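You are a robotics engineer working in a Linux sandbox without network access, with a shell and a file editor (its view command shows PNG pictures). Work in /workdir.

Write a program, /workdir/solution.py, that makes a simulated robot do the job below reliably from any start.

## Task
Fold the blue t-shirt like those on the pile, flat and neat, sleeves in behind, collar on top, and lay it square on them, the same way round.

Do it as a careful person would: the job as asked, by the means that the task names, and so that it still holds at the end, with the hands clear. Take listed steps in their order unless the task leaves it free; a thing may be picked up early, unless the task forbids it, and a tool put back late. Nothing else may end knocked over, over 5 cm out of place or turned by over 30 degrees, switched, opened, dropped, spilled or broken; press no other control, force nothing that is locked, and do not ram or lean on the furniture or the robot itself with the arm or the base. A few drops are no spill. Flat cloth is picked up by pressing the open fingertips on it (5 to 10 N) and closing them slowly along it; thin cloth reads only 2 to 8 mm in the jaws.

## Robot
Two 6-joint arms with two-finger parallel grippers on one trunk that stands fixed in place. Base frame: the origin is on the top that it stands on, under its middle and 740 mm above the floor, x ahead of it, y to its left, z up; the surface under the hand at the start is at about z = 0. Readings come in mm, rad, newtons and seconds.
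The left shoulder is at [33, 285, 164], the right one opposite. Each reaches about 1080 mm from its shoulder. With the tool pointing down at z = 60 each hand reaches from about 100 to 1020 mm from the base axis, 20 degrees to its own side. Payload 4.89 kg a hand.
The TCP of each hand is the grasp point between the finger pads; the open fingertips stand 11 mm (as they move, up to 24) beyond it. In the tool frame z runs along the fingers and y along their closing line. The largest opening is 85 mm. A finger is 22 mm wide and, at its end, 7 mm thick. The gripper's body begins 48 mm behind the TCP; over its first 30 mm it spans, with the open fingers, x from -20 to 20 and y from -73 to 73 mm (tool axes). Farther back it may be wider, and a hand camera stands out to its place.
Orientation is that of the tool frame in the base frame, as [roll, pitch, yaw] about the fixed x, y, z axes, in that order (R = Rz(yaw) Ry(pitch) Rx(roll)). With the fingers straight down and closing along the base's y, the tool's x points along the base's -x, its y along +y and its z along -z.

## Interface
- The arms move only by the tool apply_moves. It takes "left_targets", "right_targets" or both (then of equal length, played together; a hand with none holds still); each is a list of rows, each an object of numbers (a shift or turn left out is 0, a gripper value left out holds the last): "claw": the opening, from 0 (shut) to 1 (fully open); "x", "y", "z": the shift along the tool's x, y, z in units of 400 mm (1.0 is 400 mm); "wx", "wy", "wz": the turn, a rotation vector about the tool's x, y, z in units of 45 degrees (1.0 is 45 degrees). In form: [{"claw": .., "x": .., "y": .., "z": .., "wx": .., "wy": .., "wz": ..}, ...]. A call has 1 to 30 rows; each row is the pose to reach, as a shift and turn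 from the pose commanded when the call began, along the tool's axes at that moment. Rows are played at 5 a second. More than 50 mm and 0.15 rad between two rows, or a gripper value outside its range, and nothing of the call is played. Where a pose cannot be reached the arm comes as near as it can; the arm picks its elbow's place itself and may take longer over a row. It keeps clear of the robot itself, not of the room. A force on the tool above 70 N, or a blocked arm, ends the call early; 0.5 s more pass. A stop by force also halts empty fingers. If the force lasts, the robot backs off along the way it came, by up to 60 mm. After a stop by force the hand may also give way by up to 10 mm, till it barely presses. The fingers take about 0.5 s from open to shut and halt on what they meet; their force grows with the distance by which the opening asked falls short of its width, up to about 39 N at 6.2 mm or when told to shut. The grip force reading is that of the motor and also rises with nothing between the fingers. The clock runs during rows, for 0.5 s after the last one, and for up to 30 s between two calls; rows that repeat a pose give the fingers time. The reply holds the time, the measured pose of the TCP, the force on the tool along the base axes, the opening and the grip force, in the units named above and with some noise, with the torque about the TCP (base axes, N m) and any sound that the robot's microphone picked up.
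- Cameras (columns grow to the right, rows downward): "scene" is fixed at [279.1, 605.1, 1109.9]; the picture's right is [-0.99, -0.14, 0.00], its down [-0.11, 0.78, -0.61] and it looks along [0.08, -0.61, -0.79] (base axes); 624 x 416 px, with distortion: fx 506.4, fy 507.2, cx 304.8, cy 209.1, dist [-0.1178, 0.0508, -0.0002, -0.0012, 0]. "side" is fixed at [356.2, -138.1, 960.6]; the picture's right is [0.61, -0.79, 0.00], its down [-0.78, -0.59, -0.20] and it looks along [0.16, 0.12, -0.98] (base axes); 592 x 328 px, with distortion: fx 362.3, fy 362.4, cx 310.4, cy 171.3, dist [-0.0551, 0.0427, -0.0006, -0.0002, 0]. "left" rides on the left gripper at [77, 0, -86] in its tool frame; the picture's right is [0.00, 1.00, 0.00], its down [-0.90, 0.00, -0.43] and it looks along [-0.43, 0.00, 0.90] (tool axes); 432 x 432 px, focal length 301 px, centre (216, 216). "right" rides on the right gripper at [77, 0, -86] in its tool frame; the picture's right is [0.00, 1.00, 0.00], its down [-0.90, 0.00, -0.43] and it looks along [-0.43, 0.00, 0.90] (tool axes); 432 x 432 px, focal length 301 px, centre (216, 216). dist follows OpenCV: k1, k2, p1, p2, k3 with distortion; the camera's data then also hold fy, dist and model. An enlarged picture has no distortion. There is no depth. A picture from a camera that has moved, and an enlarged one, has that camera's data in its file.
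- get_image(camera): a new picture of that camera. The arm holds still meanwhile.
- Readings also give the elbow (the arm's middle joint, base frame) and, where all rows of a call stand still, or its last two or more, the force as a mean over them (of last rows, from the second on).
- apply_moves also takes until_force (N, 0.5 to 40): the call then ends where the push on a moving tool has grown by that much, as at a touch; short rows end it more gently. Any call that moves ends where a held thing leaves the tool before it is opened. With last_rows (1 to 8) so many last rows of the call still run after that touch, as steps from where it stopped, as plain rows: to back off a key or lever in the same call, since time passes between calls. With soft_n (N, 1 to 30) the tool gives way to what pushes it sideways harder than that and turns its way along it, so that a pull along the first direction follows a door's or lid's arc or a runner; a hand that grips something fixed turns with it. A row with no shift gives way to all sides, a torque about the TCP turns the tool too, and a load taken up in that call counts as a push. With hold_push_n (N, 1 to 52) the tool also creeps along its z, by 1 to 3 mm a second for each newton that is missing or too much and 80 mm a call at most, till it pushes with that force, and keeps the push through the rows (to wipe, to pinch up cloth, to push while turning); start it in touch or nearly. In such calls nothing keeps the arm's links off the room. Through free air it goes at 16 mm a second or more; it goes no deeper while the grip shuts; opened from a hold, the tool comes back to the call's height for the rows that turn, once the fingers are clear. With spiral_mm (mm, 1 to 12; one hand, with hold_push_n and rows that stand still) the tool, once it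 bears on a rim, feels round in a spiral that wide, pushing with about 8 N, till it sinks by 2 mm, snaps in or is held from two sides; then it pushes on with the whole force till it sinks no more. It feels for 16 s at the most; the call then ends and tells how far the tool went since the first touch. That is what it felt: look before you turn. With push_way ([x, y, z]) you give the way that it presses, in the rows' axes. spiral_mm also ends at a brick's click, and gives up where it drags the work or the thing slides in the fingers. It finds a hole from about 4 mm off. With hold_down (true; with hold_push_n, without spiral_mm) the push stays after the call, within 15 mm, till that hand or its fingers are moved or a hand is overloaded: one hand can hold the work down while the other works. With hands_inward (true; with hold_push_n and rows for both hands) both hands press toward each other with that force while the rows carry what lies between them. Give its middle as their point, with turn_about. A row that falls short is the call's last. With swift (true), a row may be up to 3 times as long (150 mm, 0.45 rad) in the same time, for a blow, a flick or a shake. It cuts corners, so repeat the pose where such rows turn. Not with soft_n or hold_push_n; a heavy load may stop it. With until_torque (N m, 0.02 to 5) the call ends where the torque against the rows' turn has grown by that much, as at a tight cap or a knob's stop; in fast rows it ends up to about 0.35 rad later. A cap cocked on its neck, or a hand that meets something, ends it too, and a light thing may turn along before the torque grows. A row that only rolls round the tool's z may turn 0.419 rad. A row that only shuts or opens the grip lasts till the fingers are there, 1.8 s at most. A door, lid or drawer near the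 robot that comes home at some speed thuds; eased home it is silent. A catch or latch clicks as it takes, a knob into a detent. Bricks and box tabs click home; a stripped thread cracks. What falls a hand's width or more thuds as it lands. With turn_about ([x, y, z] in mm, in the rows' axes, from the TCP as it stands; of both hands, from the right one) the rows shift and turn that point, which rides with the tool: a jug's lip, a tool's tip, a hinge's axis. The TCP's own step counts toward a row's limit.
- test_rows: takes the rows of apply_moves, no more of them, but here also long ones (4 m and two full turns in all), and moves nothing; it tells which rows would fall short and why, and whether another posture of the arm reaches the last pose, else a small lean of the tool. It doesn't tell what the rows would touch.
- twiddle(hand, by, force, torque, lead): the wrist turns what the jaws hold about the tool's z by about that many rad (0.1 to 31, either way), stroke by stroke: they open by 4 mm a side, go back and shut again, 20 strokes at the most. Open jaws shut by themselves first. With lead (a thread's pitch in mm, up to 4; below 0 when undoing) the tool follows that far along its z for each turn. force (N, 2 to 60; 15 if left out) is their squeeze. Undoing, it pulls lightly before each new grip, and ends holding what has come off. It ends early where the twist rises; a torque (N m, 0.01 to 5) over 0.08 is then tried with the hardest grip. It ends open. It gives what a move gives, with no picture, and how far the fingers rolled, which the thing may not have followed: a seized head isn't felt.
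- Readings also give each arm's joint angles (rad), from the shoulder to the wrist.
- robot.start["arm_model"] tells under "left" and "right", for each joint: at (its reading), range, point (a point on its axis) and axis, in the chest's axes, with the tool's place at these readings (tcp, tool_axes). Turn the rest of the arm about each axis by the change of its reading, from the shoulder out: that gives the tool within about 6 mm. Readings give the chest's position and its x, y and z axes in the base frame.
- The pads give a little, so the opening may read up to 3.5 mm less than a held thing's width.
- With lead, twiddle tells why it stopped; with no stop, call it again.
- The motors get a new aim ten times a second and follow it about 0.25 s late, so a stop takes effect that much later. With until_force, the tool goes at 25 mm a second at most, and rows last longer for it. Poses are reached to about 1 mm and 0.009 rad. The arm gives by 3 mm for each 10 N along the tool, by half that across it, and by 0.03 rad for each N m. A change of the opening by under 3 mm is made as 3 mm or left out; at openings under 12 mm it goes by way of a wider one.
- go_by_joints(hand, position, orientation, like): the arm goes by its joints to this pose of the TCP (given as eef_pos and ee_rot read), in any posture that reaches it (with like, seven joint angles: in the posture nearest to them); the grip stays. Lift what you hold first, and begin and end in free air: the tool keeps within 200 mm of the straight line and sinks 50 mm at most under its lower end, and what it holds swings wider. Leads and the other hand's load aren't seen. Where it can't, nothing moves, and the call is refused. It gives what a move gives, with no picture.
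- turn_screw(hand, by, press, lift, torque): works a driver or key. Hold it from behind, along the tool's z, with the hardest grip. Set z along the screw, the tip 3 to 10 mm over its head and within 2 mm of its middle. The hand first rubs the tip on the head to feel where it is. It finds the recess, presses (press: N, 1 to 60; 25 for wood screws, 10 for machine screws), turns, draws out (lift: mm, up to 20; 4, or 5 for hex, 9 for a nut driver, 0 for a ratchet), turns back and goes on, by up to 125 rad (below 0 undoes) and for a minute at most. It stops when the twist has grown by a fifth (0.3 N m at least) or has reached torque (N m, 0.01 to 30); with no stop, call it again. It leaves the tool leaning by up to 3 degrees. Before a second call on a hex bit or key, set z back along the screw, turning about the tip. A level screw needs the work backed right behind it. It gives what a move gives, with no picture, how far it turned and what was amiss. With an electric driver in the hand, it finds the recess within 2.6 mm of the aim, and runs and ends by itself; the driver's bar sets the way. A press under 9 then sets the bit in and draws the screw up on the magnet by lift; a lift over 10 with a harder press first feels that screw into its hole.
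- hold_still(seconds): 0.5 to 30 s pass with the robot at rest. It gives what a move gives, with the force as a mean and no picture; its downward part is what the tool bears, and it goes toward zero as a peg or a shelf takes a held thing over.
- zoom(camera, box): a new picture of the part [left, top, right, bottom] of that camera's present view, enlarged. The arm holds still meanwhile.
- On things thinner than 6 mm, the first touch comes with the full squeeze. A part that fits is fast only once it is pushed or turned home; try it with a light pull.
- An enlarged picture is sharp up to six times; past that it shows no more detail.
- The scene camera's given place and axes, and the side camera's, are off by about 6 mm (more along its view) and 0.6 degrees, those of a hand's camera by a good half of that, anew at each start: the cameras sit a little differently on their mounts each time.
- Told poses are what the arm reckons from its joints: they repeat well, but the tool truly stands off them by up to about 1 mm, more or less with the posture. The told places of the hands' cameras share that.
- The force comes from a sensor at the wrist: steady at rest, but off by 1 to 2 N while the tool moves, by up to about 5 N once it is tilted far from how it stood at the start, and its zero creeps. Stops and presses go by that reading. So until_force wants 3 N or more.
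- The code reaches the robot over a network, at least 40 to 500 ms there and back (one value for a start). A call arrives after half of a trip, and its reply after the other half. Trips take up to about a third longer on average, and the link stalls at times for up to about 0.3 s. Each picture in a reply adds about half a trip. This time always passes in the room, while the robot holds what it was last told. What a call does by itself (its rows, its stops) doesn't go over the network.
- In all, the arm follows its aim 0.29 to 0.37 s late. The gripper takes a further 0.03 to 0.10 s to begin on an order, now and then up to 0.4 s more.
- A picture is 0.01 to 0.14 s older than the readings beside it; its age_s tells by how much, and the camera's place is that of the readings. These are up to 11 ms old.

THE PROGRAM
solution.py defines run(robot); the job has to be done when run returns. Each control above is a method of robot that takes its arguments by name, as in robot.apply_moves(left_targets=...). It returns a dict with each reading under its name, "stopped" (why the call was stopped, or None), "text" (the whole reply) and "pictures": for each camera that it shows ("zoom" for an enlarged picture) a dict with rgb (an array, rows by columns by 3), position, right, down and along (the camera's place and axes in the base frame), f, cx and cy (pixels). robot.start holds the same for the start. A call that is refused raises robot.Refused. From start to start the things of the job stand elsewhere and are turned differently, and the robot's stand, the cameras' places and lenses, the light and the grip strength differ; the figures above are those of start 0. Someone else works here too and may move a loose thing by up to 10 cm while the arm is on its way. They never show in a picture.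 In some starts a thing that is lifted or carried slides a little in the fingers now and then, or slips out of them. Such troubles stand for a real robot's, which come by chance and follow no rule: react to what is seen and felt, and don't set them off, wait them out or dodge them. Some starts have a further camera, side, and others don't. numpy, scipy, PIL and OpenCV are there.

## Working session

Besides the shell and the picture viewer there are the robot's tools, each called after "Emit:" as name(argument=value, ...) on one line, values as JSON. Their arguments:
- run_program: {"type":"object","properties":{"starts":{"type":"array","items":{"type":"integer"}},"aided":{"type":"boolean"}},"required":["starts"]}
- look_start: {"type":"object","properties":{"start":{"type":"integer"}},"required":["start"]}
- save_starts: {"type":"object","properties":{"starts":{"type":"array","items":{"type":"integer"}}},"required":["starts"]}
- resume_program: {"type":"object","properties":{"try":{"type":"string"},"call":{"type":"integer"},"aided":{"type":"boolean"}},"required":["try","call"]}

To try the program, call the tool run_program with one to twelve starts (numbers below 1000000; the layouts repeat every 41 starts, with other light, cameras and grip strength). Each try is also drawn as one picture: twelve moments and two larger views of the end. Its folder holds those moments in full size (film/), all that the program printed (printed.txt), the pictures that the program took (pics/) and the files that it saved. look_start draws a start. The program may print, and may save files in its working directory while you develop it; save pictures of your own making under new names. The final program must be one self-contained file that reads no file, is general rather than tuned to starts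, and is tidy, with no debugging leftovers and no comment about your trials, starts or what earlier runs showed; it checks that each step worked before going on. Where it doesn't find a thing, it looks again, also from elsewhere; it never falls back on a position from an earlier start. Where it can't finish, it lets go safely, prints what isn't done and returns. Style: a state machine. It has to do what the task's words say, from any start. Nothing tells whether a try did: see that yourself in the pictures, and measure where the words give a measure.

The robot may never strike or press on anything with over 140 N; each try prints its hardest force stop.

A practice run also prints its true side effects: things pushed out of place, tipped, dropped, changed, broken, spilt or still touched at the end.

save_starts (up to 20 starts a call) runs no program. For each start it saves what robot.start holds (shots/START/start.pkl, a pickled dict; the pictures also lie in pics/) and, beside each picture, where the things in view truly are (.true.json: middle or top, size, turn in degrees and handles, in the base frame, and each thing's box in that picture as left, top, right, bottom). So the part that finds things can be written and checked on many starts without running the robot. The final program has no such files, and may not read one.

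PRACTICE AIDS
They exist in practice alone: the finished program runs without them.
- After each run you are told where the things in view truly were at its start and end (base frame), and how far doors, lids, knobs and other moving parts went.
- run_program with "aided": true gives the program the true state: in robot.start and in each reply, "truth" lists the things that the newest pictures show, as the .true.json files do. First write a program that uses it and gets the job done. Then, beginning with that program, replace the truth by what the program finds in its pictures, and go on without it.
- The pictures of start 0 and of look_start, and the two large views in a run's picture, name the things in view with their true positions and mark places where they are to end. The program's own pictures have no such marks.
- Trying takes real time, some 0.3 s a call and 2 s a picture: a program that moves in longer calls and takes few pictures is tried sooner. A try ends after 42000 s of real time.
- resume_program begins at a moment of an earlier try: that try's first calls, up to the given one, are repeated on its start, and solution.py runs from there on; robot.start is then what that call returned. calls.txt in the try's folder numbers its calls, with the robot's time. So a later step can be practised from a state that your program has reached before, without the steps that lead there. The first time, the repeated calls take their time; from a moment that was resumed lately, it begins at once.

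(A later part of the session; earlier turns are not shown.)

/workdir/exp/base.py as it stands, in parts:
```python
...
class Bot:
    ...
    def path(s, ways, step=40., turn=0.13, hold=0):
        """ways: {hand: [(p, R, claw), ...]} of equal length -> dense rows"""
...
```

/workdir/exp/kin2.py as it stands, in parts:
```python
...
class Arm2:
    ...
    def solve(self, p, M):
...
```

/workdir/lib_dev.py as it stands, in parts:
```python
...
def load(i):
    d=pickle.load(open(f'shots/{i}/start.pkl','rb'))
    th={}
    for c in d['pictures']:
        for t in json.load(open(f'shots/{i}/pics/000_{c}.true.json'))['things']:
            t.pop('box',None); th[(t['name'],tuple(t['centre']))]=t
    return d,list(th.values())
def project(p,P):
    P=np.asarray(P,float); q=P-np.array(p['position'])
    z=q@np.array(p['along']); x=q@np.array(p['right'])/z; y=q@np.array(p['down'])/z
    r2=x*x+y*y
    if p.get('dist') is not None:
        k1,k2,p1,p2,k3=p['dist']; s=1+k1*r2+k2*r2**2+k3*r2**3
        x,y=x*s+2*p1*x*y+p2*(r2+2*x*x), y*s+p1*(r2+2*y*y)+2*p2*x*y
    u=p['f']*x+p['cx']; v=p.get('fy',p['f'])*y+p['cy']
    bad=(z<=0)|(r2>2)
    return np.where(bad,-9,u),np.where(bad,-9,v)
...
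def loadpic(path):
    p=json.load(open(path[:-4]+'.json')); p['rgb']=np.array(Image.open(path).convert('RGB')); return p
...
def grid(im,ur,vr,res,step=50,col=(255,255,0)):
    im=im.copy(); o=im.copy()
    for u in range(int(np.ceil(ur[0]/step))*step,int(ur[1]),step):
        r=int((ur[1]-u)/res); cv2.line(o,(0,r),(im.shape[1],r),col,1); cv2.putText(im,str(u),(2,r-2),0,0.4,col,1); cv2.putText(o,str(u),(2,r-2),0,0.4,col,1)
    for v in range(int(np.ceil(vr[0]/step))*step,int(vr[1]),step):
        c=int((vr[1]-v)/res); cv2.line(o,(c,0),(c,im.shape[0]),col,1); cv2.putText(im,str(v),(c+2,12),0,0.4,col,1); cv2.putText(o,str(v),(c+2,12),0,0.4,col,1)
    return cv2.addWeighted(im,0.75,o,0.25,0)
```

View /workdir/tmp/m1.png

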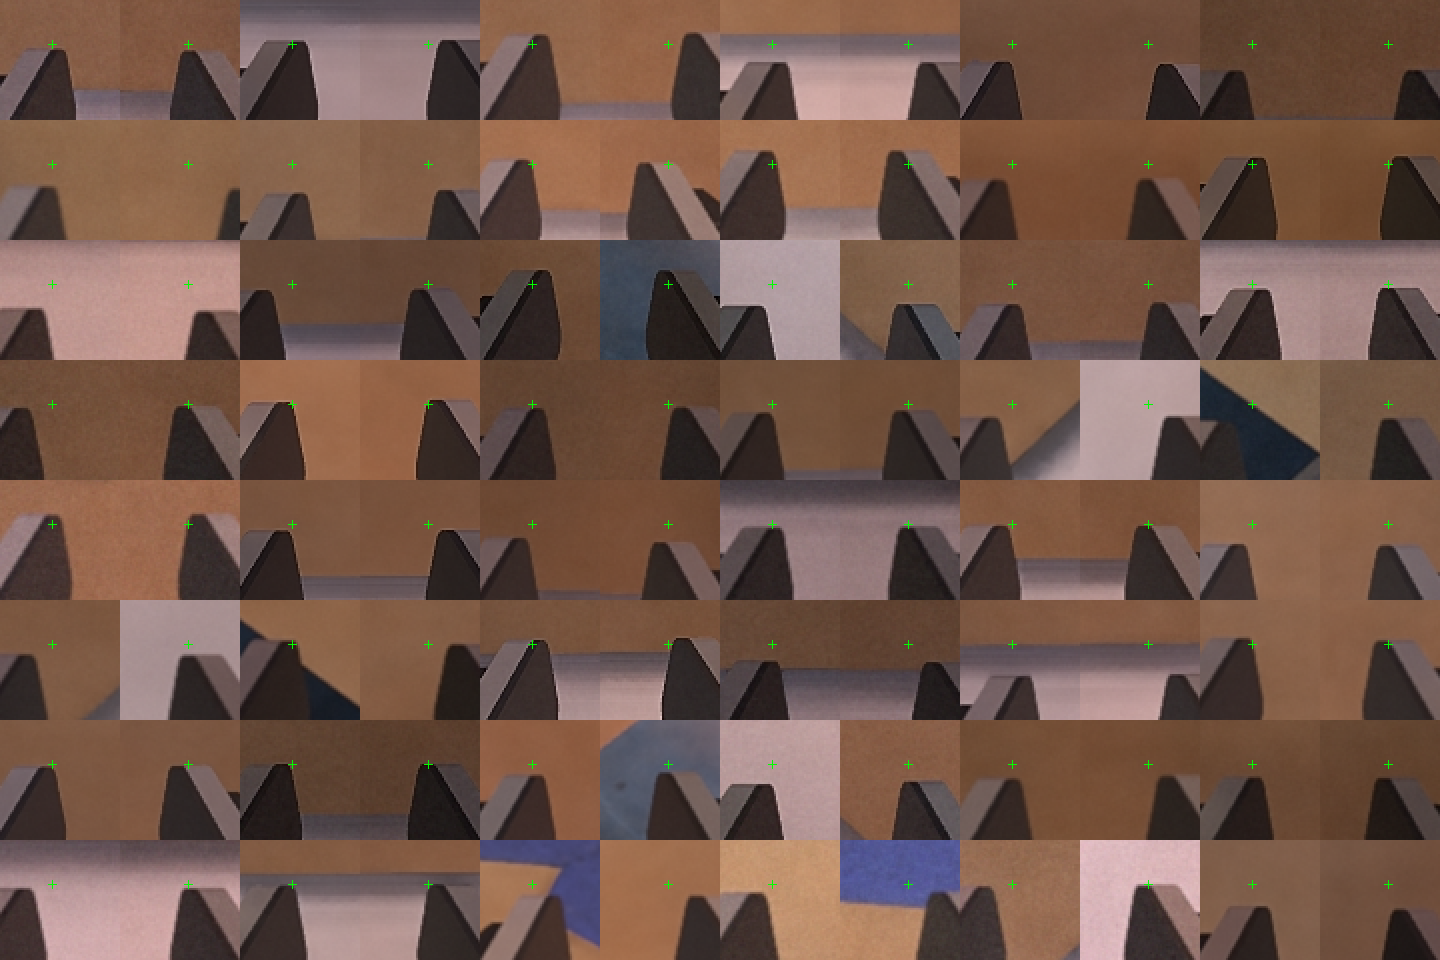

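```bash
mkdir -p /workdir/src && cd /workdir && cat > src/a_geometry.py <<'E'
"""Folds the blue t-shirt like those on the pile and lays it square on them.

Lengths are in mm, angles in degrees. A hand's pose is (x, y, z, roll, pitch, heading): the place
of its closed fingertips, and its turn from pointing down. The heading is the fingers' closing
line, and a positive pitch leans the hand's body that way. A stance is the poses of both hands,
a path is a row of stances.
"""
import itertools
import math
from dataclasses import dataclass, replace
from enum import Enum, auto

import cv2
import numpy as np
from scipy.linalg import block_diag
from scipy.ndimage import map_coordinates
from scipy.optimize import least_squares
from scipy.spatial.transform import Rotation

HANDS = ("left", "right")
UP = np.array([0., 0., 1.])
TOOL_DOWN = np.array([[0., 1., 0.], [1., 0., 0.], [0., 0., -1.]])
FULL_OPENING = 85.
FINGER_REACH = 24.
FINGER_THICKNESS = 7.
CAMERA_FROM_TIPS = np.array([77., 0., -110.])
CAMERA_TILT = 25.5


class Setback(Exception):
    """A step did not go as planned."""


# ---------------------------------------------------------------- geometry

def way(heading):
    """The level unit vector of a heading."""
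    angle = np.radians(heading)
    return np.stack([np.cos(angle), np.sin(angle), 0 * angle], -1)


def heading_of(vector):
    return math.degrees(math.atan2(vector[1], vector[0]))


def wrap(angle):
    return (angle + 180) % 360 - 180


def dot(a, b):
    return (a * b).sum(-1)


def length(vector):
    return np.sqrt(dot(vector, vector))


def unit(vector):
    return vector / length(vector)[..., None]


def turned(vector, angle):
    """The vector turned about the upright axis."""
    return vector[..., :1] * way(angle) + vector[..., 1:2] * way(angle + 90) + vector[..., 2:] * UP


def sample(keys, ticks):
    """Values between the keys, at fractional indices."""
    index = np.minimum(ticks.astype(int), len(keys) - 2)
    share = (ticks - index).reshape((-1,) + (1,) * (keys.ndim - 1))
    return keys[index] * (1 - share) + keys[index + 1] * share


def tool_axes(angles):
    turn = Rotation.from_euler("xyz", np.reshape(angles, (-1, 3)), degrees=True).as_matrix()
    return (turn @ TOOL_DOWN).reshape(np.shape(angles) + (3,))


def tool_frames(poses):
    """The TCP and the tool's axes at these poses."""
    axes = tool_axes(poses[..., 3:])
    return poses[..., :3] - FINGER_REACH * axes[..., 2], axes


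def spread(poses, senses, opening):
    """The poses in which the jaws stand open, with the inner fingertips at the given places.

    A sense is +1 where the heading points from the inner finger to the outer one, else -1.
    """
    axes = tool_axes(poses[..., 3:])
    drawn_back = FINGER_REACH - np.interp(opening, [0, 20, 40, 60, 85], [24, 23.7, 22, 18.5, 11])
    result = poses.copy()
    result[..., :3] += np.reshape(senses, (-1, 1)) * axes[..., 1] * opening / 2 + axes[..., 2] * drawn_back
    return result


def raised(poses, height):
    return poses + np.array([0, 0, height, 0, 0, 0])


def link_gaps(links_a, radii_a, links_b, radii_b):
    """Gaps between each capsule of one set and each of another; a set is (..., links, 2, 3)."""
    a0, b0 = links_a[..., :, None, 0, :], links_b[..., None, :, 0, :]
    da, db, apart = links_a[..., :, None, 1, :] - a0, links_b[..., None, :, 1, :] - b0, a0 - b0
    aa, bb, ab, ar, br = dot(da, da), dot(db, db), dot(da, db), dot(da, apart), dot(db, apart)
    s = np.clip((ab * br - ar * bb) / np.maximum(aa * bb - ab * ab, 1e-6), 0, 1)
    t = np.clip((ab * s + br) / bb, 0, 1)
    s = np.clip((ab * t - ar) / aa, 0, 1)
    gaps = length(apart + da * s[..., None] - db * t[..., None]) - np.reshape(radii_a, (-1, 1)) - radii_b
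    return gaps.reshape(gaps.shape[:-2] + (-1,))

E
cat > src/b_shirt.py <<'E'

# ---------------------------------------------------------------- the shirt's shape

# Half the outline of the flat shirt: u runs from the hem to the collar, v to the side.
PATTERN = np.array([(4, 0), (0, 166), (265, 165), (251, 202), (342, 253), (405, 150),
                    (427, 90), (449, 53), (435, 0)], float)
COLLAR_U = PATTERN[:, 0].max()
SHOULDER_U = 425.
PRINT_U = 298.
ACROSS = 0
USUAL_CREASES = {1: (95., 95.), -1: (95., 95.), ACROSS: (222., 222.)}


def pattern_field(border=300):
    """Signed distances to the flat outline on a 1 mm grid, and the grid's origin."""
    outline = np.vstack([PATTERN, PATTERN[::-1] * (1, -1)])
    origin = outline.min(0) - border
    inside = np.zeros((outline.max(0) + border - origin).astype(int), np.uint8)
    cv2.fillPoly(inside, [(outline - origin)[:, ::-1].astype(np.int32)], 1)
    field = [cv2.distanceTransform(mask, cv2.DIST_L2, cv2.DIST_MASK_PRECISE) for mask in (1 - inside, inside)]
    return cv2.GaussianBlur(field[0] - field[1], (0, 0), 1.), origin


PATTERN_FIELD, PATTERN_ORIGIN = pattern_field()


@dataclass(frozen=True)
class Shirt:
    """A shirt's place, and the creases that cut its outline.

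    Creases 1 and -1 are the side folds, as half widths at the hem and at the shoulder. Crease
    ACROSS is the fold below the chest, as its u on side -1 and on side 1.
    """
    origin: np.ndarray
    heading: float
    creases: dict
    top: float = 0.

    def at(self, u, v):
        return self.origin + u * way(self.heading) + v * way(self.heading + 90)

    def local(self, points):
        offset = points - self.origin
        return offset @ way(self.heading), offset @ way(self.heading + 90)

    def half_width(self, side, u):
        hem, shoulder = self.creases[side]
        return hem + (shoulder - hem) * u / SHOULDER_U

    def outside(self, points):
        """How far the points lie outside the outline; below 0 inside."""
        u, v = self.local(points)
        distance = map_coordinates(PATTERN_FIELD, [u - PATTERN_ORIGIN[0], v - PATTERN_ORIGIN[1]],
                                   order=1, mode="nearest", output=float)
        for side in (1, -1):
            if side in self.creases:
                distance = np.maximum(distance, side * v - self.half_width(side, u))
        if ACROSS in self.creases:
            low, high = self.creases[ACROSS]
            distance = np.maximum(distance, (low + high) / 2 + (high - low) * v / (2 * USUAL_CREASES[1][0]) - u)
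        return distance

    def middle(self):
        return self.at((np.mean(self.creases.get(ACROSS, 0.)) + COLLAR_U) / 2, 0)

    def box(self):
        """Middle, heading, length and width of a shirt that is folded all the way."""
        ends = (np.mean(self.creases[ACROSS]), COLLAR_U)
        spine = [self.at(u, (self.half_width(1, u) - self.half_width(-1, u)) / 2) for u in ends]
        width = sum(self.half_width(side, np.mean(ends)) for side in (1, -1))
        return np.mean(spine, 0), heading_of(spine[1] - spine[0]), ends[1] - ends[0], width

    def edge_height(self):
        return self.top - 10 if self.top else 2. + 3 * len(self.creases)


def shirt_folded(*creases, top=0.):
    return Shirt(np.zeros(3), 0., {crease: USUAL_CREASES[crease] for crease in creases}, top)


PACKET = (1, -1, ACROSS)
STAGES = ((), (1,), (-1,), (1, -1), PACKET)

E
cat > src/c_vision.py <<'E'

# ---------------------------------------------------------------- seeing

def grown(mask, pixels):
    size = 2 * pixels + 1
    return cv2.dilate(mask.astype(np.uint8), cv2.getStructuringElement(cv2.MORPH_ELLIPSE, (size, size))) > 0


class View:
    """One picture, sorted by colour into cloth, table and the rest."""

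    def __init__(self, picture):
        rgb = cv2.GaussianBlur(picture["rgb"].astype(np.float32), (0, 0), 0.8) + 4
        red, green, blue = np.log(rgb).transpose(2, 0, 1)
        tint = green - (red + blue) / 2
        self.blueness = blue - red
        self.brightness = rgb.mean(-1)
        self.cloth = ~grown(~((self.blueness > 0.15) & (tint < -0.12)), 1)
        self.cloth = grown(self.cloth, 1)
        self.table = (self.blueness < -0.38) & (np.abs(tint) < 0.12)

        rows, columns = self.cloth.shape
        pixels = np.stack(np.meshgrid(np.arange(columns), np.arange(rows)), -1).astype(np.float32) + 0.5
        lens = np.array([[picture["f"], 0, picture["cx"]], [0, picture.get("fy", picture["f"]), picture["cy"]], [0, 0, 1]])
        distortion = np.array(picture.get("dist", np.zeros(5)), float)
        self.slopes = cv2.undistortPoints(pixels.reshape(-1, 1, 2), lens, distortion).reshape(rows, columns, 2)
        self.rays = self.slopes @ np.array([picture["right"], picture["down"]]) + picture["along"]
        self.position = np.array(picture["position"], float)
        self.focal_length = picture["f"]

    def ground(self, mask, height=0.):
        """The points at this height that the masked pixels show."""
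        rays = self.rays[mask & (self.rays[..., 2] < -0.25)]
        return self.position + rays * (height - self.position[2]) / rays[:, 2:]

    def edges(self, height):
        """Points on the border between cloth and table."""
        bluish = self.blueness > -0.08
        border = bluish & grown(~bluish, 1)
        return self.ground(border & grown(self.cloth, 3) & grown(self.table, 3), height)

    def prints(self):
        """Masks of the white figures that are printed on cloth, the largest first."""
        if not self.cloth.any():
            return []
        white = (self.brightness > 1.7 * np.median(self.brightness[self.cloth])) & (np.abs(self.blueness + 0.1) < 0.27)
        count, labels, stats, _ = cv2.connectedComponentsWithStats(white.astype(np.uint8))
        found = []
        for label in sorted(range(1, count), key=lambda k: -stats[k, cv2.CC_STAT_AREA])[:25]:
            mask = labels == label
            slant = -self.rays[mask][:, 2].mean()
            area = mask.sum() * (self.position[2] / self.focal_length) ** 2 / max(slant, 0.25) ** 3
            if 1200 < area < 9000 and self.cloth[grown(mask, 4) & ~grown(mask, 2)].mean() > 0.65:
                found.append(mask)
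        return found


class Chart:
    """What several views show of the table, on a coarse grid."""
    CELL = 8.
    X = np.arange(-500., 1150., CELL)
    Y = np.arange(-950., 950., CELL)

    def __init__(self, views, height=0., ignore=None):
        self.points = np.stack(np.meshgrid(self.X, self.Y, [0.], indexing="ij"), -1)[:, :, 0]
        self.cloth = np.zeros(self.points.shape[:2], np.float32)
        self.printed = self.cloth.copy()
        for view in views:
            white = np.logical_or.reduce(view.prints() + [np.zeros_like(view.cloth)])
            total, cloth, table, printed = (self.count(view.ground(mask, height)) for mask in
                                            (np.ones_like(white), view.cloth | white, view.table, white))
            self.cloth += (cloth - table) / np.maximum(total, 1)
            self.printed += printed / np.maximum(total, 1)
        self.cloth, self.printed = np.clip(self.cloth, -1, 1), np.clip(self.printed, 0, 1)
        if ignore is not None:
            hidden = ignore.outside(self.points) < 35
            self.cloth[hidden], self.printed[hidden] = np.minimum(self.cloth[hidden], 0), 0

    def count(self, points):
        bins = [np.append(axis, axis[-1] + self.CELL) - self.CELL / 2 for axis in (self.X, self.Y)]
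        return np.histogram2d(points[:, 0], points[:, 1], bins)[0]

    def search(self, shape):
        """The best place for this shape: its score, the shirt, and the share of it seen as cloth."""
        ticks = np.arange(-40, 41) * self.CELL
        patch = np.stack(np.meshgrid(ticks, ticks, [0.], indexing="ij"), -1)[:, :, 0]
        best = None
        for heading in range(0, 360, 5):
            shirt = replace(shape, heading=heading)
            shirt = replace(shirt, origin=shirt.origin - shirt.middle())
            inside = (shirt.outside(patch) < 0).astype(np.float32)
            scores = self.correlate(self.cloth - 0.15, inside)
            if ACROSS in shape.creases:
                chest = (length(patch - shirt.at(PRINT_U, 0)) < 45).astype(np.float32)
                scores += 5 * self.correlate(self.printed, chest)
            cell = np.unravel_index(scores.argmax(), scores.shape)
            if best is None or scores[cell] > best[0]:
                best = scores[cell], replace(shirt, origin=shirt.origin + self.points[cell])
        return (*best, np.maximum(self.cloth, 0)[best[1].outside(self.points) < 0].mean())

    @staticmethod
    def correlate(chart, kernel):
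        return cv2.filter2D(chart.astype(np.float32), -1, kernel, borderType=cv2.BORDER_CONSTANT)


def outline_points(shirt, views, ignore=None, within=150.):
    """The points of a cloth's border that the views show near this shirt."""
    points = np.vstack([view.edges(shirt.edge_height()) for view in views])
    distance = shirt.outside(points)
    keep = distance < within
    if ignore is not None:
        other = ignore.outside(points)
        keep &= (other > 60) | (other > distance + 10)
    return points[keep]


def fit_shirt(shirt, points):
    """Moves a shirt and its creases till its outline lies on the points."""
    names = list(shirt.creases)
    middle = shirt.middle()

    def moved(change):
        origin = middle + turned(shirt.origin - middle, change[2]) + [change[0], change[1], 0]
        creases = {name: tuple(shirt.creases[name] + change[3 + 2 * k:5 + 2 * k]) for k, name in enumerate(names)}
        return replace(shirt, origin=origin, heading=shirt.heading + change[2], creases=creases)

    leeway = np.array([30., 30., 4.] + [6., 6.] * len(names))
    change = np.zeros(len(leeway))
    for scale in (12., 4.):
        change = least_squares(lambda c: np.append(moved(c).outside(points), 3 * c / leeway), change,
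                               loss="cauchy", f_scale=scale, x_scale=leeway, max_nfev=30).x
    return moved(change)


def find_wall(views):
    """The table's edge that a wall stands behind, as its normal and distance; None if there is none."""
    points = []
    for view in views:
        across, down = np.abs(view.slopes[..., 0]), view.slopes[..., 1]
        clear = (down < 0.55) & ((down < 0.08) | (across < 0.26))
        pale = ~view.table & (np.abs(view.blueness + 0.08) < 0.27) & clear
        pale = grown(~grown(~pale, 4), 7)
        points.append(view.ground(view.table & grown(~view.table, 1) & pale & clear))
    points = np.vstack(points)
    best = 40, None
    for heading in np.arange(-100., 100., 0.5):
        counts, steps = np.histogram(points @ way(heading), np.arange(350., 1300., 4.))
        counts = np.convolve(counts, np.ones(3), "same")
        if counts.max() > best[0]:
            best = counts.max(), (way(heading), steps[counts.argmax()] + 2)
    return best[1]


def print_height(views, near):
    """The height of the print near this point, from where the views' lines of sight cross."""
    normal, target = np.zeros((3, 3)), np.zeros(3)
    for view in views:
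        masks = [mask for mask in view.prints() if length(view.ground(mask, near[2]).mean(0) - near) < 90]
        if not masks:
            return None
        ray = unit(view.ground(masks[0], near[2]).mean(0) - view.position)
        across = np.eye(3) - np.outer(ray, ray)
        normal, target = normal + across, target + across @ view.position
    return np.linalg.solve(normal, target)[2]

E
cat > tmp/tv.py <<'E'
import sys,os,time; sys.path.insert(0,'.')
from lib_dev import load
from PIL import Image
exec(''.join(open('src/'+f).read() for f in ('a_geometry.py','b_shirt.py','c_vision.py')))
ids=sorted(int(i) for i in os.listdir('shots'))
for i in ids:
    d,t=load(i); t0=time.time()
    V={c:View(p) for c,p in d['pictures'].items()}
    w=find_wall([V['left'],V['right']]); t1=time.time()
    sh=[x for x in t if x['name']=='blue t-shirt']; pl=sorted([x for x in t if 'folded' in x['name']],key=lambda x:-x['centre'][2])
    s,p,cp=Chart(V.values(),55.).search(shirt_folded(*PACKET,top=60.))
    s2,q,cq=Chart(V.values(),0.,p).search(shirt_folded())
    out=f"{i} wall {None if w is None else (round(heading_of(w[0]),1),w[1])} hands {[round(float(w[1]-np.array(d[h+'_eef_pos'])@w[0])) for h in HANDS] if w else ''} prints {[len(v.prints()) for v in V.values()]}"
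    if pl: out+=f" pile err {np.round(p.middle()-pl[0]['centre'])[:2]} {wrap(p.heading-pl[0]['yaw']-90):.0f} cov {cp:.2f} s {s:.0f}"
    else: out+=f" pile? {np.round(p.middle())} cov {cp:.2f} s {s:.0f}"
    if sh:
        oc=np.array(sh[0]['own_corners']); hem=oc[:2].mean(0); hd=heading_of(np.array(sh[0]['neck'])-hem)
        out+=f" | shirt err {np.round(q.origin-hem)[:2]} {wrap(q.heading-hd):.0f} cov {cq:.2f}"
    print(out,f"t {t1-t0:.1f} {time.time()-t1:.1f}",flush=True)
E
python3 tmp/tv.py
```

```text
0 wall (-1.0, np.float64(788.0)) hands [197, 124] prints [2, 0, 0, 0] pile err [ -8. -13.] 7 cov 0.96 s 800 | shirt err [ 8. -8.] 2 cov 0.98 t 0.1 0.8
1 wall (0.5, np.float64(788.0)) hands [247, 202] prints [0, 0, 0, 2] pile err [-6.  5.] -2 cov 0.92 s 783 | shirt err [-3.  0.] -1 cov 0.99 t 0.1 0.8
2 wall (0.0, np.float64(836.0)) hands [286, 283] prints [0, 0, 0, 2] pile err [-4.  6.] 4 cov 0.90 s 768 | shirt err [ 1. -3.] 0 cov 0.99 t 0.1 0.8
3 wall (-0.5, np.float64(792.0)) hands [267, 291] prints [0, 1, 0, 1] pile err [ 4. -3.] 0 cov 0.92 s 789 | shirt err [-2.  2.] -2 cov 0.97 t 0.1 0.8
4 wall (-1.5, np.float64(784.0)) hands [210, 182] prints [2, 0, 0, 0] pile err [-15.   1.] 0 cov 0.91 s 798 | shirt err [-2. -5.] 1 cov 0.99 t 0.1 0.9
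5 wall (-1.0, np.float64(840.0)) hands [310, 295] prints [2, 0, 0, 2] pile err [4. 7.] 2 cov 0.87 s 832 | shirt err [2. 1.] -1 cov 0.95 t 0.1 0.8
6 wall (0.0, np.float64(788.0)) hands [105, 250] prints [0, 1, 0, 2] pile err [-9. -7.] -1 cov 0.92 s 797 | shirt err [-5. -4.] -2 cov 0.96 t 0.1 0.8
7 wall (-45.5, np.float64(592.0)) hands [361, 53] prints [0, 0, 0, 1] pile? [276. -46.   0.] cov 1.00 s 556 | shirt err [-4. -5.] -0 cov 0.54 t 0.1 0.8
8 wall (0.0, np.float64(788.0)) hands [197, 109] prints [1, 0, 0, 2] pile err [-5.  8.] 3 cov 0.90 s 906 | shirt err [11. -3.] 3 cov 0.98 t 0.1 0.8
9 wall (-1.0, np.float64(788.0)) hands [263, 258] prints [0, 0, 0, 2] pile err [-7. 11.] 3 cov 0.90 s 791 | shirt err [-6.  2.] -1 cov 0.99 t 0.1 0.8
10 wall (0.0, np.float64(832.0)) hands [281, 254] prints [2, 0, 0, 2] pile err [-3.  8.] 0 cov 0.90 s 807 | shirt err [ 3. -2.] -1 cov 0.97 t 0.1 0.8
11 wall (45.0, np.float64(584.0)) hands [52, 318] prints [2, 1, 0, 2] pile err [-6. -7.] -2 cov 0.90 s 874 | shirt err [-2. -8.] -1 cov 0.97 t 0.1 0.8
12 wall (-0.5, np.float64(784.0)) hands [283, 198] prints [0, 0, 0, 2] pile err [-13.  -3.] 2 cov 0.93 s 791 | shirt err [-5. -7.] -2 cov 0.98 t 0.1 0.8
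13 wall (-0.5, np.float64(788.0)) hands [253, 147] prints [2, 0, 0, 0] pile err [0. 5.] 3 cov 0.89 s 760 | shirt err [-0. -4.] -2 cov 0.97 t 0.1 0.8
14 wall (-0.5, np.float64(784.0)) hands [199, 247] prints [2, 0, 0, 2] pile err [-9.  9.] 2 cov 0.95 s 885 | shirt err [-6. -5.] -1 cov 0.98 t 0.1 0.8
15 wall (44.0, np.float64(588.0)) hands [81, 368] prints [2, 0, 0, 2] pile err [-4.  1.] 0 cov 0.94 s 853 | shirt err [ -3. -10.] -2 cov 0.97 t 0.1 0.8
16 wall (0.5, np.float64(784.0)) hands [188, 183] prints [0, 0, 0, 2] pile err [-7.  6.] 1 cov 0.90 s 762 | shirt err [-13.   2.] -2 cov 0.99 t 0.1 0.8
17 wall (-2.0, np.float64(784.0)) hands [201, 279] prints [2, 1, 0, 1] pile err [-15.  13.] 2 cov 0.88 s 807 | shirt err [-5. -0.] -2 cov 0.98 t 0.1 0.8
18 wall (0.0, np.float64(832.0)) hands [243, 189] prints [0, 0, 0, 0] pile err [-12. 415.] 41 cov 1.00 s 556 | shirt err [-5.  5.] -1 cov 0.54 t 0.1 0.7
19 wall (-44.0, np.float64(592.0)) hands [309, 65] prints [2, 0, 0, 1] pile? [ -44. -198.    0.] cov 0.76 s 743 | shirt err [10. -4.] 2 cov 0.97 t 0.1 0.7
20 wall (-0.5, np.float64(784.0)) hands [249, 275] prints [0, 0, 0, 2] pile err [-8.  2.] -1 cov 0.89 s 762 | shirt err [ 5. -3.] 3 cov 0.98 t 0.1 0.7
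21 wall (0.0, np.float64(784.0)) hands [116, 186] prints [0, 0, 0, 2] pile err [-13.  -3.] 3 cov 0.93 s 789 | shirt err [ 1. -7.] -0 cov 0.97 t 0.1 0.8
22 wall (0.0, np.float64(836.0)) hands [287, 352] prints [0, 0, 0, 2] pile err [-6.  6.] 0 cov 0.85 s 733 | shirt err [-1. -0.] 0 cov 0.97 t 0.1 0.7
23 wall (45.0, np.float64(584.0)) hands [81, 388] prints [0, 0, 0, 1] pile err [-6.  3.] 2 cov 0.90 s 748 | shirt err [ -9. -10.] -1 cov 0.99 t 0.1 0.8
24 wall (0.0, np.float64(788.0)) hands [208, 154] prints [2, 0, 0, 1] pile err [-14.  -8.] 3 cov 0.91 s 864 | shirt err [ -7. -14.] 1 cov 0.96 t 0.1 0.7
25 wall (-46.0, np.float64(588.0)) hands [386, 77] prints [2, 0, 0, 1] pile? [ -92. -214.    0.] cov 0.84 s 776 | shirt err [-9. -5.] -1 cov 0.98 t 0.1 0.8
26 wall (-0.5, np.float64(844.0)) hands [311, 226] prints [1, 0, 0, 2] pile err [-1.  7.] -3 cov 0.86 s 735 | shirt err [-4.  0.] -0 cov 0.98 t 0.1 0.8
27 wall (0.5, np.float64(788.0)) hands [251, 221] prints [0, 0, 0, 2] pile err [-4. -3.] 5 cov 0.90 s 765 | shirt err [ 2. -1.] 1 cov 0.99 t 0.1 0.8
28 wall (44.5, np.float64(596.0)) hands [94, 401] prints [0, 2, 0, 2] pile err [-6. -6.] 1 cov 0.94 s 821 | shirt err [-6. -6.] -2 cov 0.98 t 0.1 0.8
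29 wall (0.0, np.float64(788.0)) hands [250, 166] prints [2, 0, 0, 2] pile err [-10.  -8.] 0 cov 0.94 s 864 | shirt err [ -4. -11.] -1 cov 0.99 t 0.1 0.7
30 wall (-0.5, np.float64(788.0)) hands [225, 265] prints [2, 0, 0, 2] pile err [-2.  3.] 1 cov 0.94 s 818 | shirt err [-1.  0.] -2 cov 0.97 t 0.1 0.8
31 wall (-0.5, np.float64(788.0)) hands [269, 271] prints [0, 0, 0, 2] pile err [3. 6.] 1 cov 0.91 s 766 | shirt err [5. 2.] 2 cov 0.98 t 0.1 0.8
32 wall (-1.5, np.float64(728.0)) hands [214, 254] prints [0, 0, 0, 1] pile? [ 132. -206.    0.] cov 0.89 s 730 | shirt err [ 3. -1.] -2 cov 0.93 t 0.1 0.8
33 wall (-0.5, np.float64(788.0)) hands [192, 91] prints [1, 0, 0, 1] pile err [11.  7.] 3 cov 0.86 s 812 | shirt err [-5.  2.] -2 cov 0.97 t 0.1 0.8
34 wall (-0.5, np.float64(832.0)) hands [292, 198] prints [2, 0, 0, 0] pile err [-19.  -1.] -3 cov 0.90 s 759 | shirt err [-2. -8.] -1 cov 0.96 t 0.1 0.8
35 wall (-1.0, np.float64(792.0)) hands [259, 135] prints [2, 0, 0, 2] pile err [-11.  18.] 2 cov 0.89 s 807 | shirt err [-2.  8.] 0 cov 0.98 t 0.1 0.8
36 wall (-0.5, np.float64(788.0)) hands [177, 261] prints [0, 0, 0, 2] pile err [-7.  8.] 0 cov 0.89 s 760 | shirt err [-1.  1.] -2 cov 0.98 t 0.1 0.8
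37 wall (-0.5, np.float64(784.0)) hands [280, 194] prints [2, 0, 0, 2] pile err [-4. -4.] 3 cov 0.92 s 831 | shirt err [ 2. -7.] 1 cov 0.96 t 0.1 0.8
38 wall (-0.5, np.float64(788.0)) hands [249, 263] prints [0, 0, 0, 2] pile err [-3.  1.] 1 cov 0.94 s 776 | shirt err [-4.  0.] -0 cov 1.00 t 0.1 0.8
39 wall (-0.5, np.float64(836.0)) hands [191, 298] prints [0, 0, 0, 2] pile err [5. 5.] 2 cov 0.95 s 821 | shirt err [-5.  7.] -1 cov 0.98 t 0.1 0.8
40 wall (0.0, np.float64(788.0)) hands [257, 166] prints [2, 0, 0, 0] pile err [-9. -6.] -1 cov 0.96 s 827 | shirt err [ 4. -3.] 0 cov 1.00 t 0.1 0.8
41 wall (-0.5, np.float64(784.0)) hands [187, 264] prints [0, 0, 0, 1] pile err [-8. -5.] 2 cov 0.89 s 729 | shirt err [ 8. -8.] 2 cov 0.99 t 0.1 0.8
48 wall (-44.0, np.float64(596.0)) hands [387, 87] prints [2, 0, 0, 1] pile? [ -84. -214.    0.] cov 0.85 s 763 | shirt err [-12.  -5.] -0 cov 0.99 t 0.1 0.8
52 wall (44.5, np.float64(592.0)) hands [62, 302] prints [0, 2, 0, 1] pile err [-6.  1.] -2 cov 0.90 s 765 | shirt err [-2.  0.] -1 cov 1.00 t 0.1 0.7
60 wall (-44.5, np.float64(584.0)) hands [365, 64] prints [2, 0, 0, 1] pile? [ -60. -214.    0.] cov 0.87 s 770 | shirt err [  2. -12.] 2 cov 0.98 t 0.1 0.7
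1000 wall (-1.0, np.float64(788.0)) hands [165, 257] prints [0, 0, 0, 2] pile err [-7. -2.] 1 cov 0.91 s 799 | shirt err [-5.  2.] -2 cov 0.97 t 0.1 0.7
1001 wall (-1.0, np.float64(792.0)) hands [259, 232] prints [0, 0, 0, 2] pile err [-7. 13.] 2 cov 0.88 s 765 | shirt err [-5. -0.] -2 cov 0.98 t 0.1 0.8
1002 wall (0.0, np.float64(840.0)) hands [305, 265] prints [0, 0, 0, 1] pile err [-12.  -1.] 1 cov 0.90 s 731 | shirt err [-5. -3.] -1 cov 0.99 t 0.1 0.8
1003 wall (-44.5, np.float64(592.0)) hands [343, 74] prints [2, 0, 0, 1] pile? [ -60. -198.    0.] cov 0.87 s 805 | shirt err [-3. 10.] -3 cov 0.99 t 0.1 0.7
1004 wall (-1.5, np.float64(788.0)) hands [213, 255] prints [0, 0, 0, 2] pile err [-8. 10.] -1 cov 0.89 s 769 | shirt err [-7.  4.] -3 cov 0.98 t 0.1 0.8
```

```bash
cd /workdir && cat > tmp/vis.py <<'E'
import sys,os,time; sys.path.insert(0,'.')
from lib_dev import load, loadpic, project
from PIL import Image
exec(''.join(open('src/'+f).read() for f in ('a_geometry.py','b_shirt.py','c_vision.py')))
def overlay(pic,shirt,pts,size=620):
    c=shirt.middle(); half=300 if ACROSS not in shirt.creases else 155; res=2*half/size
    t=(np.arange(size)-size/2+.5)*res
    A,B=np.meshgrid(-t,-t,indexing='ij'); P=c+A[...,None]*way(shirt.heading)+B[...,None]*way(shirt.heading+90)+UP*shirt.edge_height()
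    u,v=project(pic,P); im=cv2.remap(np.ascontiguousarray(pic['rgb']),(u-.5).astype('f4'),(v-.5).astype('f4'),cv2.INTER_CUBIC)
    d=shirt.outside(P); im[np.abs(d)<res*.6]=(255,255,0)
    for p in pts:
        r=int(size/2-(p-c)@way(shirt.heading)/res); q=int(size/2-(p-c)@way(shirt.heading+90)/res)
        if 0<=r<size and 0<=q<size: im[r,q]=(0,255,0)
    return im
def desc(s): return f"o {np.round(s.origin[:2],1)} h {s.heading:.1f} "+str({k:tuple(np.round(v).astype(int).tolist()) for k,v in s.creases.items()})
E
cat > tmp/tf.py <<'E'
exec(open('tmp/vis.py').read())
d,t=load(0)
pile=Shirt(np.array([324,-409,0.])-way(-2)*335,-2.,USUAL_CREASES,62.)
tiles=[]
for pic,ign,top in [(d['pictures']['side'],pile,0),(loadpic('runs/006_start0/pics/016_left.png'),pile,0),(loadpic('runs/006_start0/pics/032_left.png'),pile,0),(loadpic('runs/015_start0/pics/051_left.png'),pile,0),(loadpic('runs/017_start0/pics/087_right.png'),None,83.),(load(28)[0]['pictures']['right'],None,62.)]:
    V=[View(pic)]; ch=Chart(V,top,ign); t0=time.time()
    R=[ch.search(shirt_folded(*s,top=top)) for s in (STAGES if not top else [PACKET])]
    print([round(float(r[0])) for r in R]); s=max(R,key=lambda r:r[0])[1]
    pts=outline_points(s,V,ign); f=fit_shirt(s,pts); e=f.outside(pts)
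    print(desc(f),len(pts),np.round(np.percentile(e,[0.5,5,50,95,99.5]),1),f"{time.time()-t0:.1f}s", f.box() if ACROSS in f.creases else '', [np.round(f.local(V[0].ground(m,top or 15).mean(0))) for m in V[0].prints()])
    tiles.append(overlay(pic,f,pts))
Image.fromarray(np.vstack([np.hstack(tiles[:3]),np.hstack(tiles[3:])])).save('tmp/m1.png')
print([x for x in load(28)[1] if 'folded' in x['name']])
E
python3 tmp/tf.py
```

```text
[2018, 1563, 1578, 1095, 556]
o [ 437.8 -211.4] h 87.8 {} 541 [-4.9 -2.7  1.1  5.8  8.2] 1.3s  []
[881, 1215, 1424, 1060, 556]
o [ 445.8 -205. ] h 87.6 {-1: (86, 80)} 793 [-9.4 -7.4 -0.6  3.   4.8] 1.2s  []
[-86, 453, 448, 986, 537]
o [443.8 233.1] h 272.9 {1: (97, 64), -1: (83, 122)} 672 [-18.3 -10.6  -0.2   2.5  10. ] 1.3s  []
[-86, -23, -23, -7, 760]
o [444.3 239.4] h 271.0 {1: (67, 96), -1: (76, 112), 0: (235, 230)} 579 [-10.3  -4.9   0.    5.3  11.4] 1.3s (array([ 442.81216185, -101.41544616,    0.        ]), -89.55939875177202, np.float64(216.46928217505194), np.float64(195.46414350847851)) [array([300.,   7.]), array([250.,   3.])]
[693]
o [ -23.7 -388.1] h 357.9 {1: (107, 100), -1: (81, 110), 0: (227, 239)} 703 [-8.7 -5.4  0.3  2.3  4. ] 0.4s (array([ 317.07152405, -401.42539733,    0.        ]), -4.428741628865763, np.float64(215.97785420696408), np.float64(205.75439339577372)) [array([298.,  16.]), array([250., -18.])]
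[724]
o [ 419.7 -633.1] h 69.6 {1: (69, 98), -1: (85, 95), 0: (226, 227)} 739 [ -5.4  -3.2   0.4 104.6 144.9] 0.4s (array([ 537.63516814, -316.54929413,    0.        ]), 70.88574311281992, np.float64(222.35266999365376), np.float64(184.98604768669657)) [array([305.,   6.]), array([254.,   2.])]
[{'name': 'folded blue t-shirt', 'centre': [538.0, -312.0, 52.0], 'size': [189.0, 229.0, 21.0], 'yaw': -21.0, 'tilt': 0, 'foot_top_z': [42.0, 62.0]}, {'name': 'folded blue t-shirt', 'centre': [539.0, -308.0, 31.0], 'size': [189.0, 229.0, 21.0], 'yaw': -19.0, 'tilt': 0, 'foot_top_z': [18.0, 43.0]}]
```

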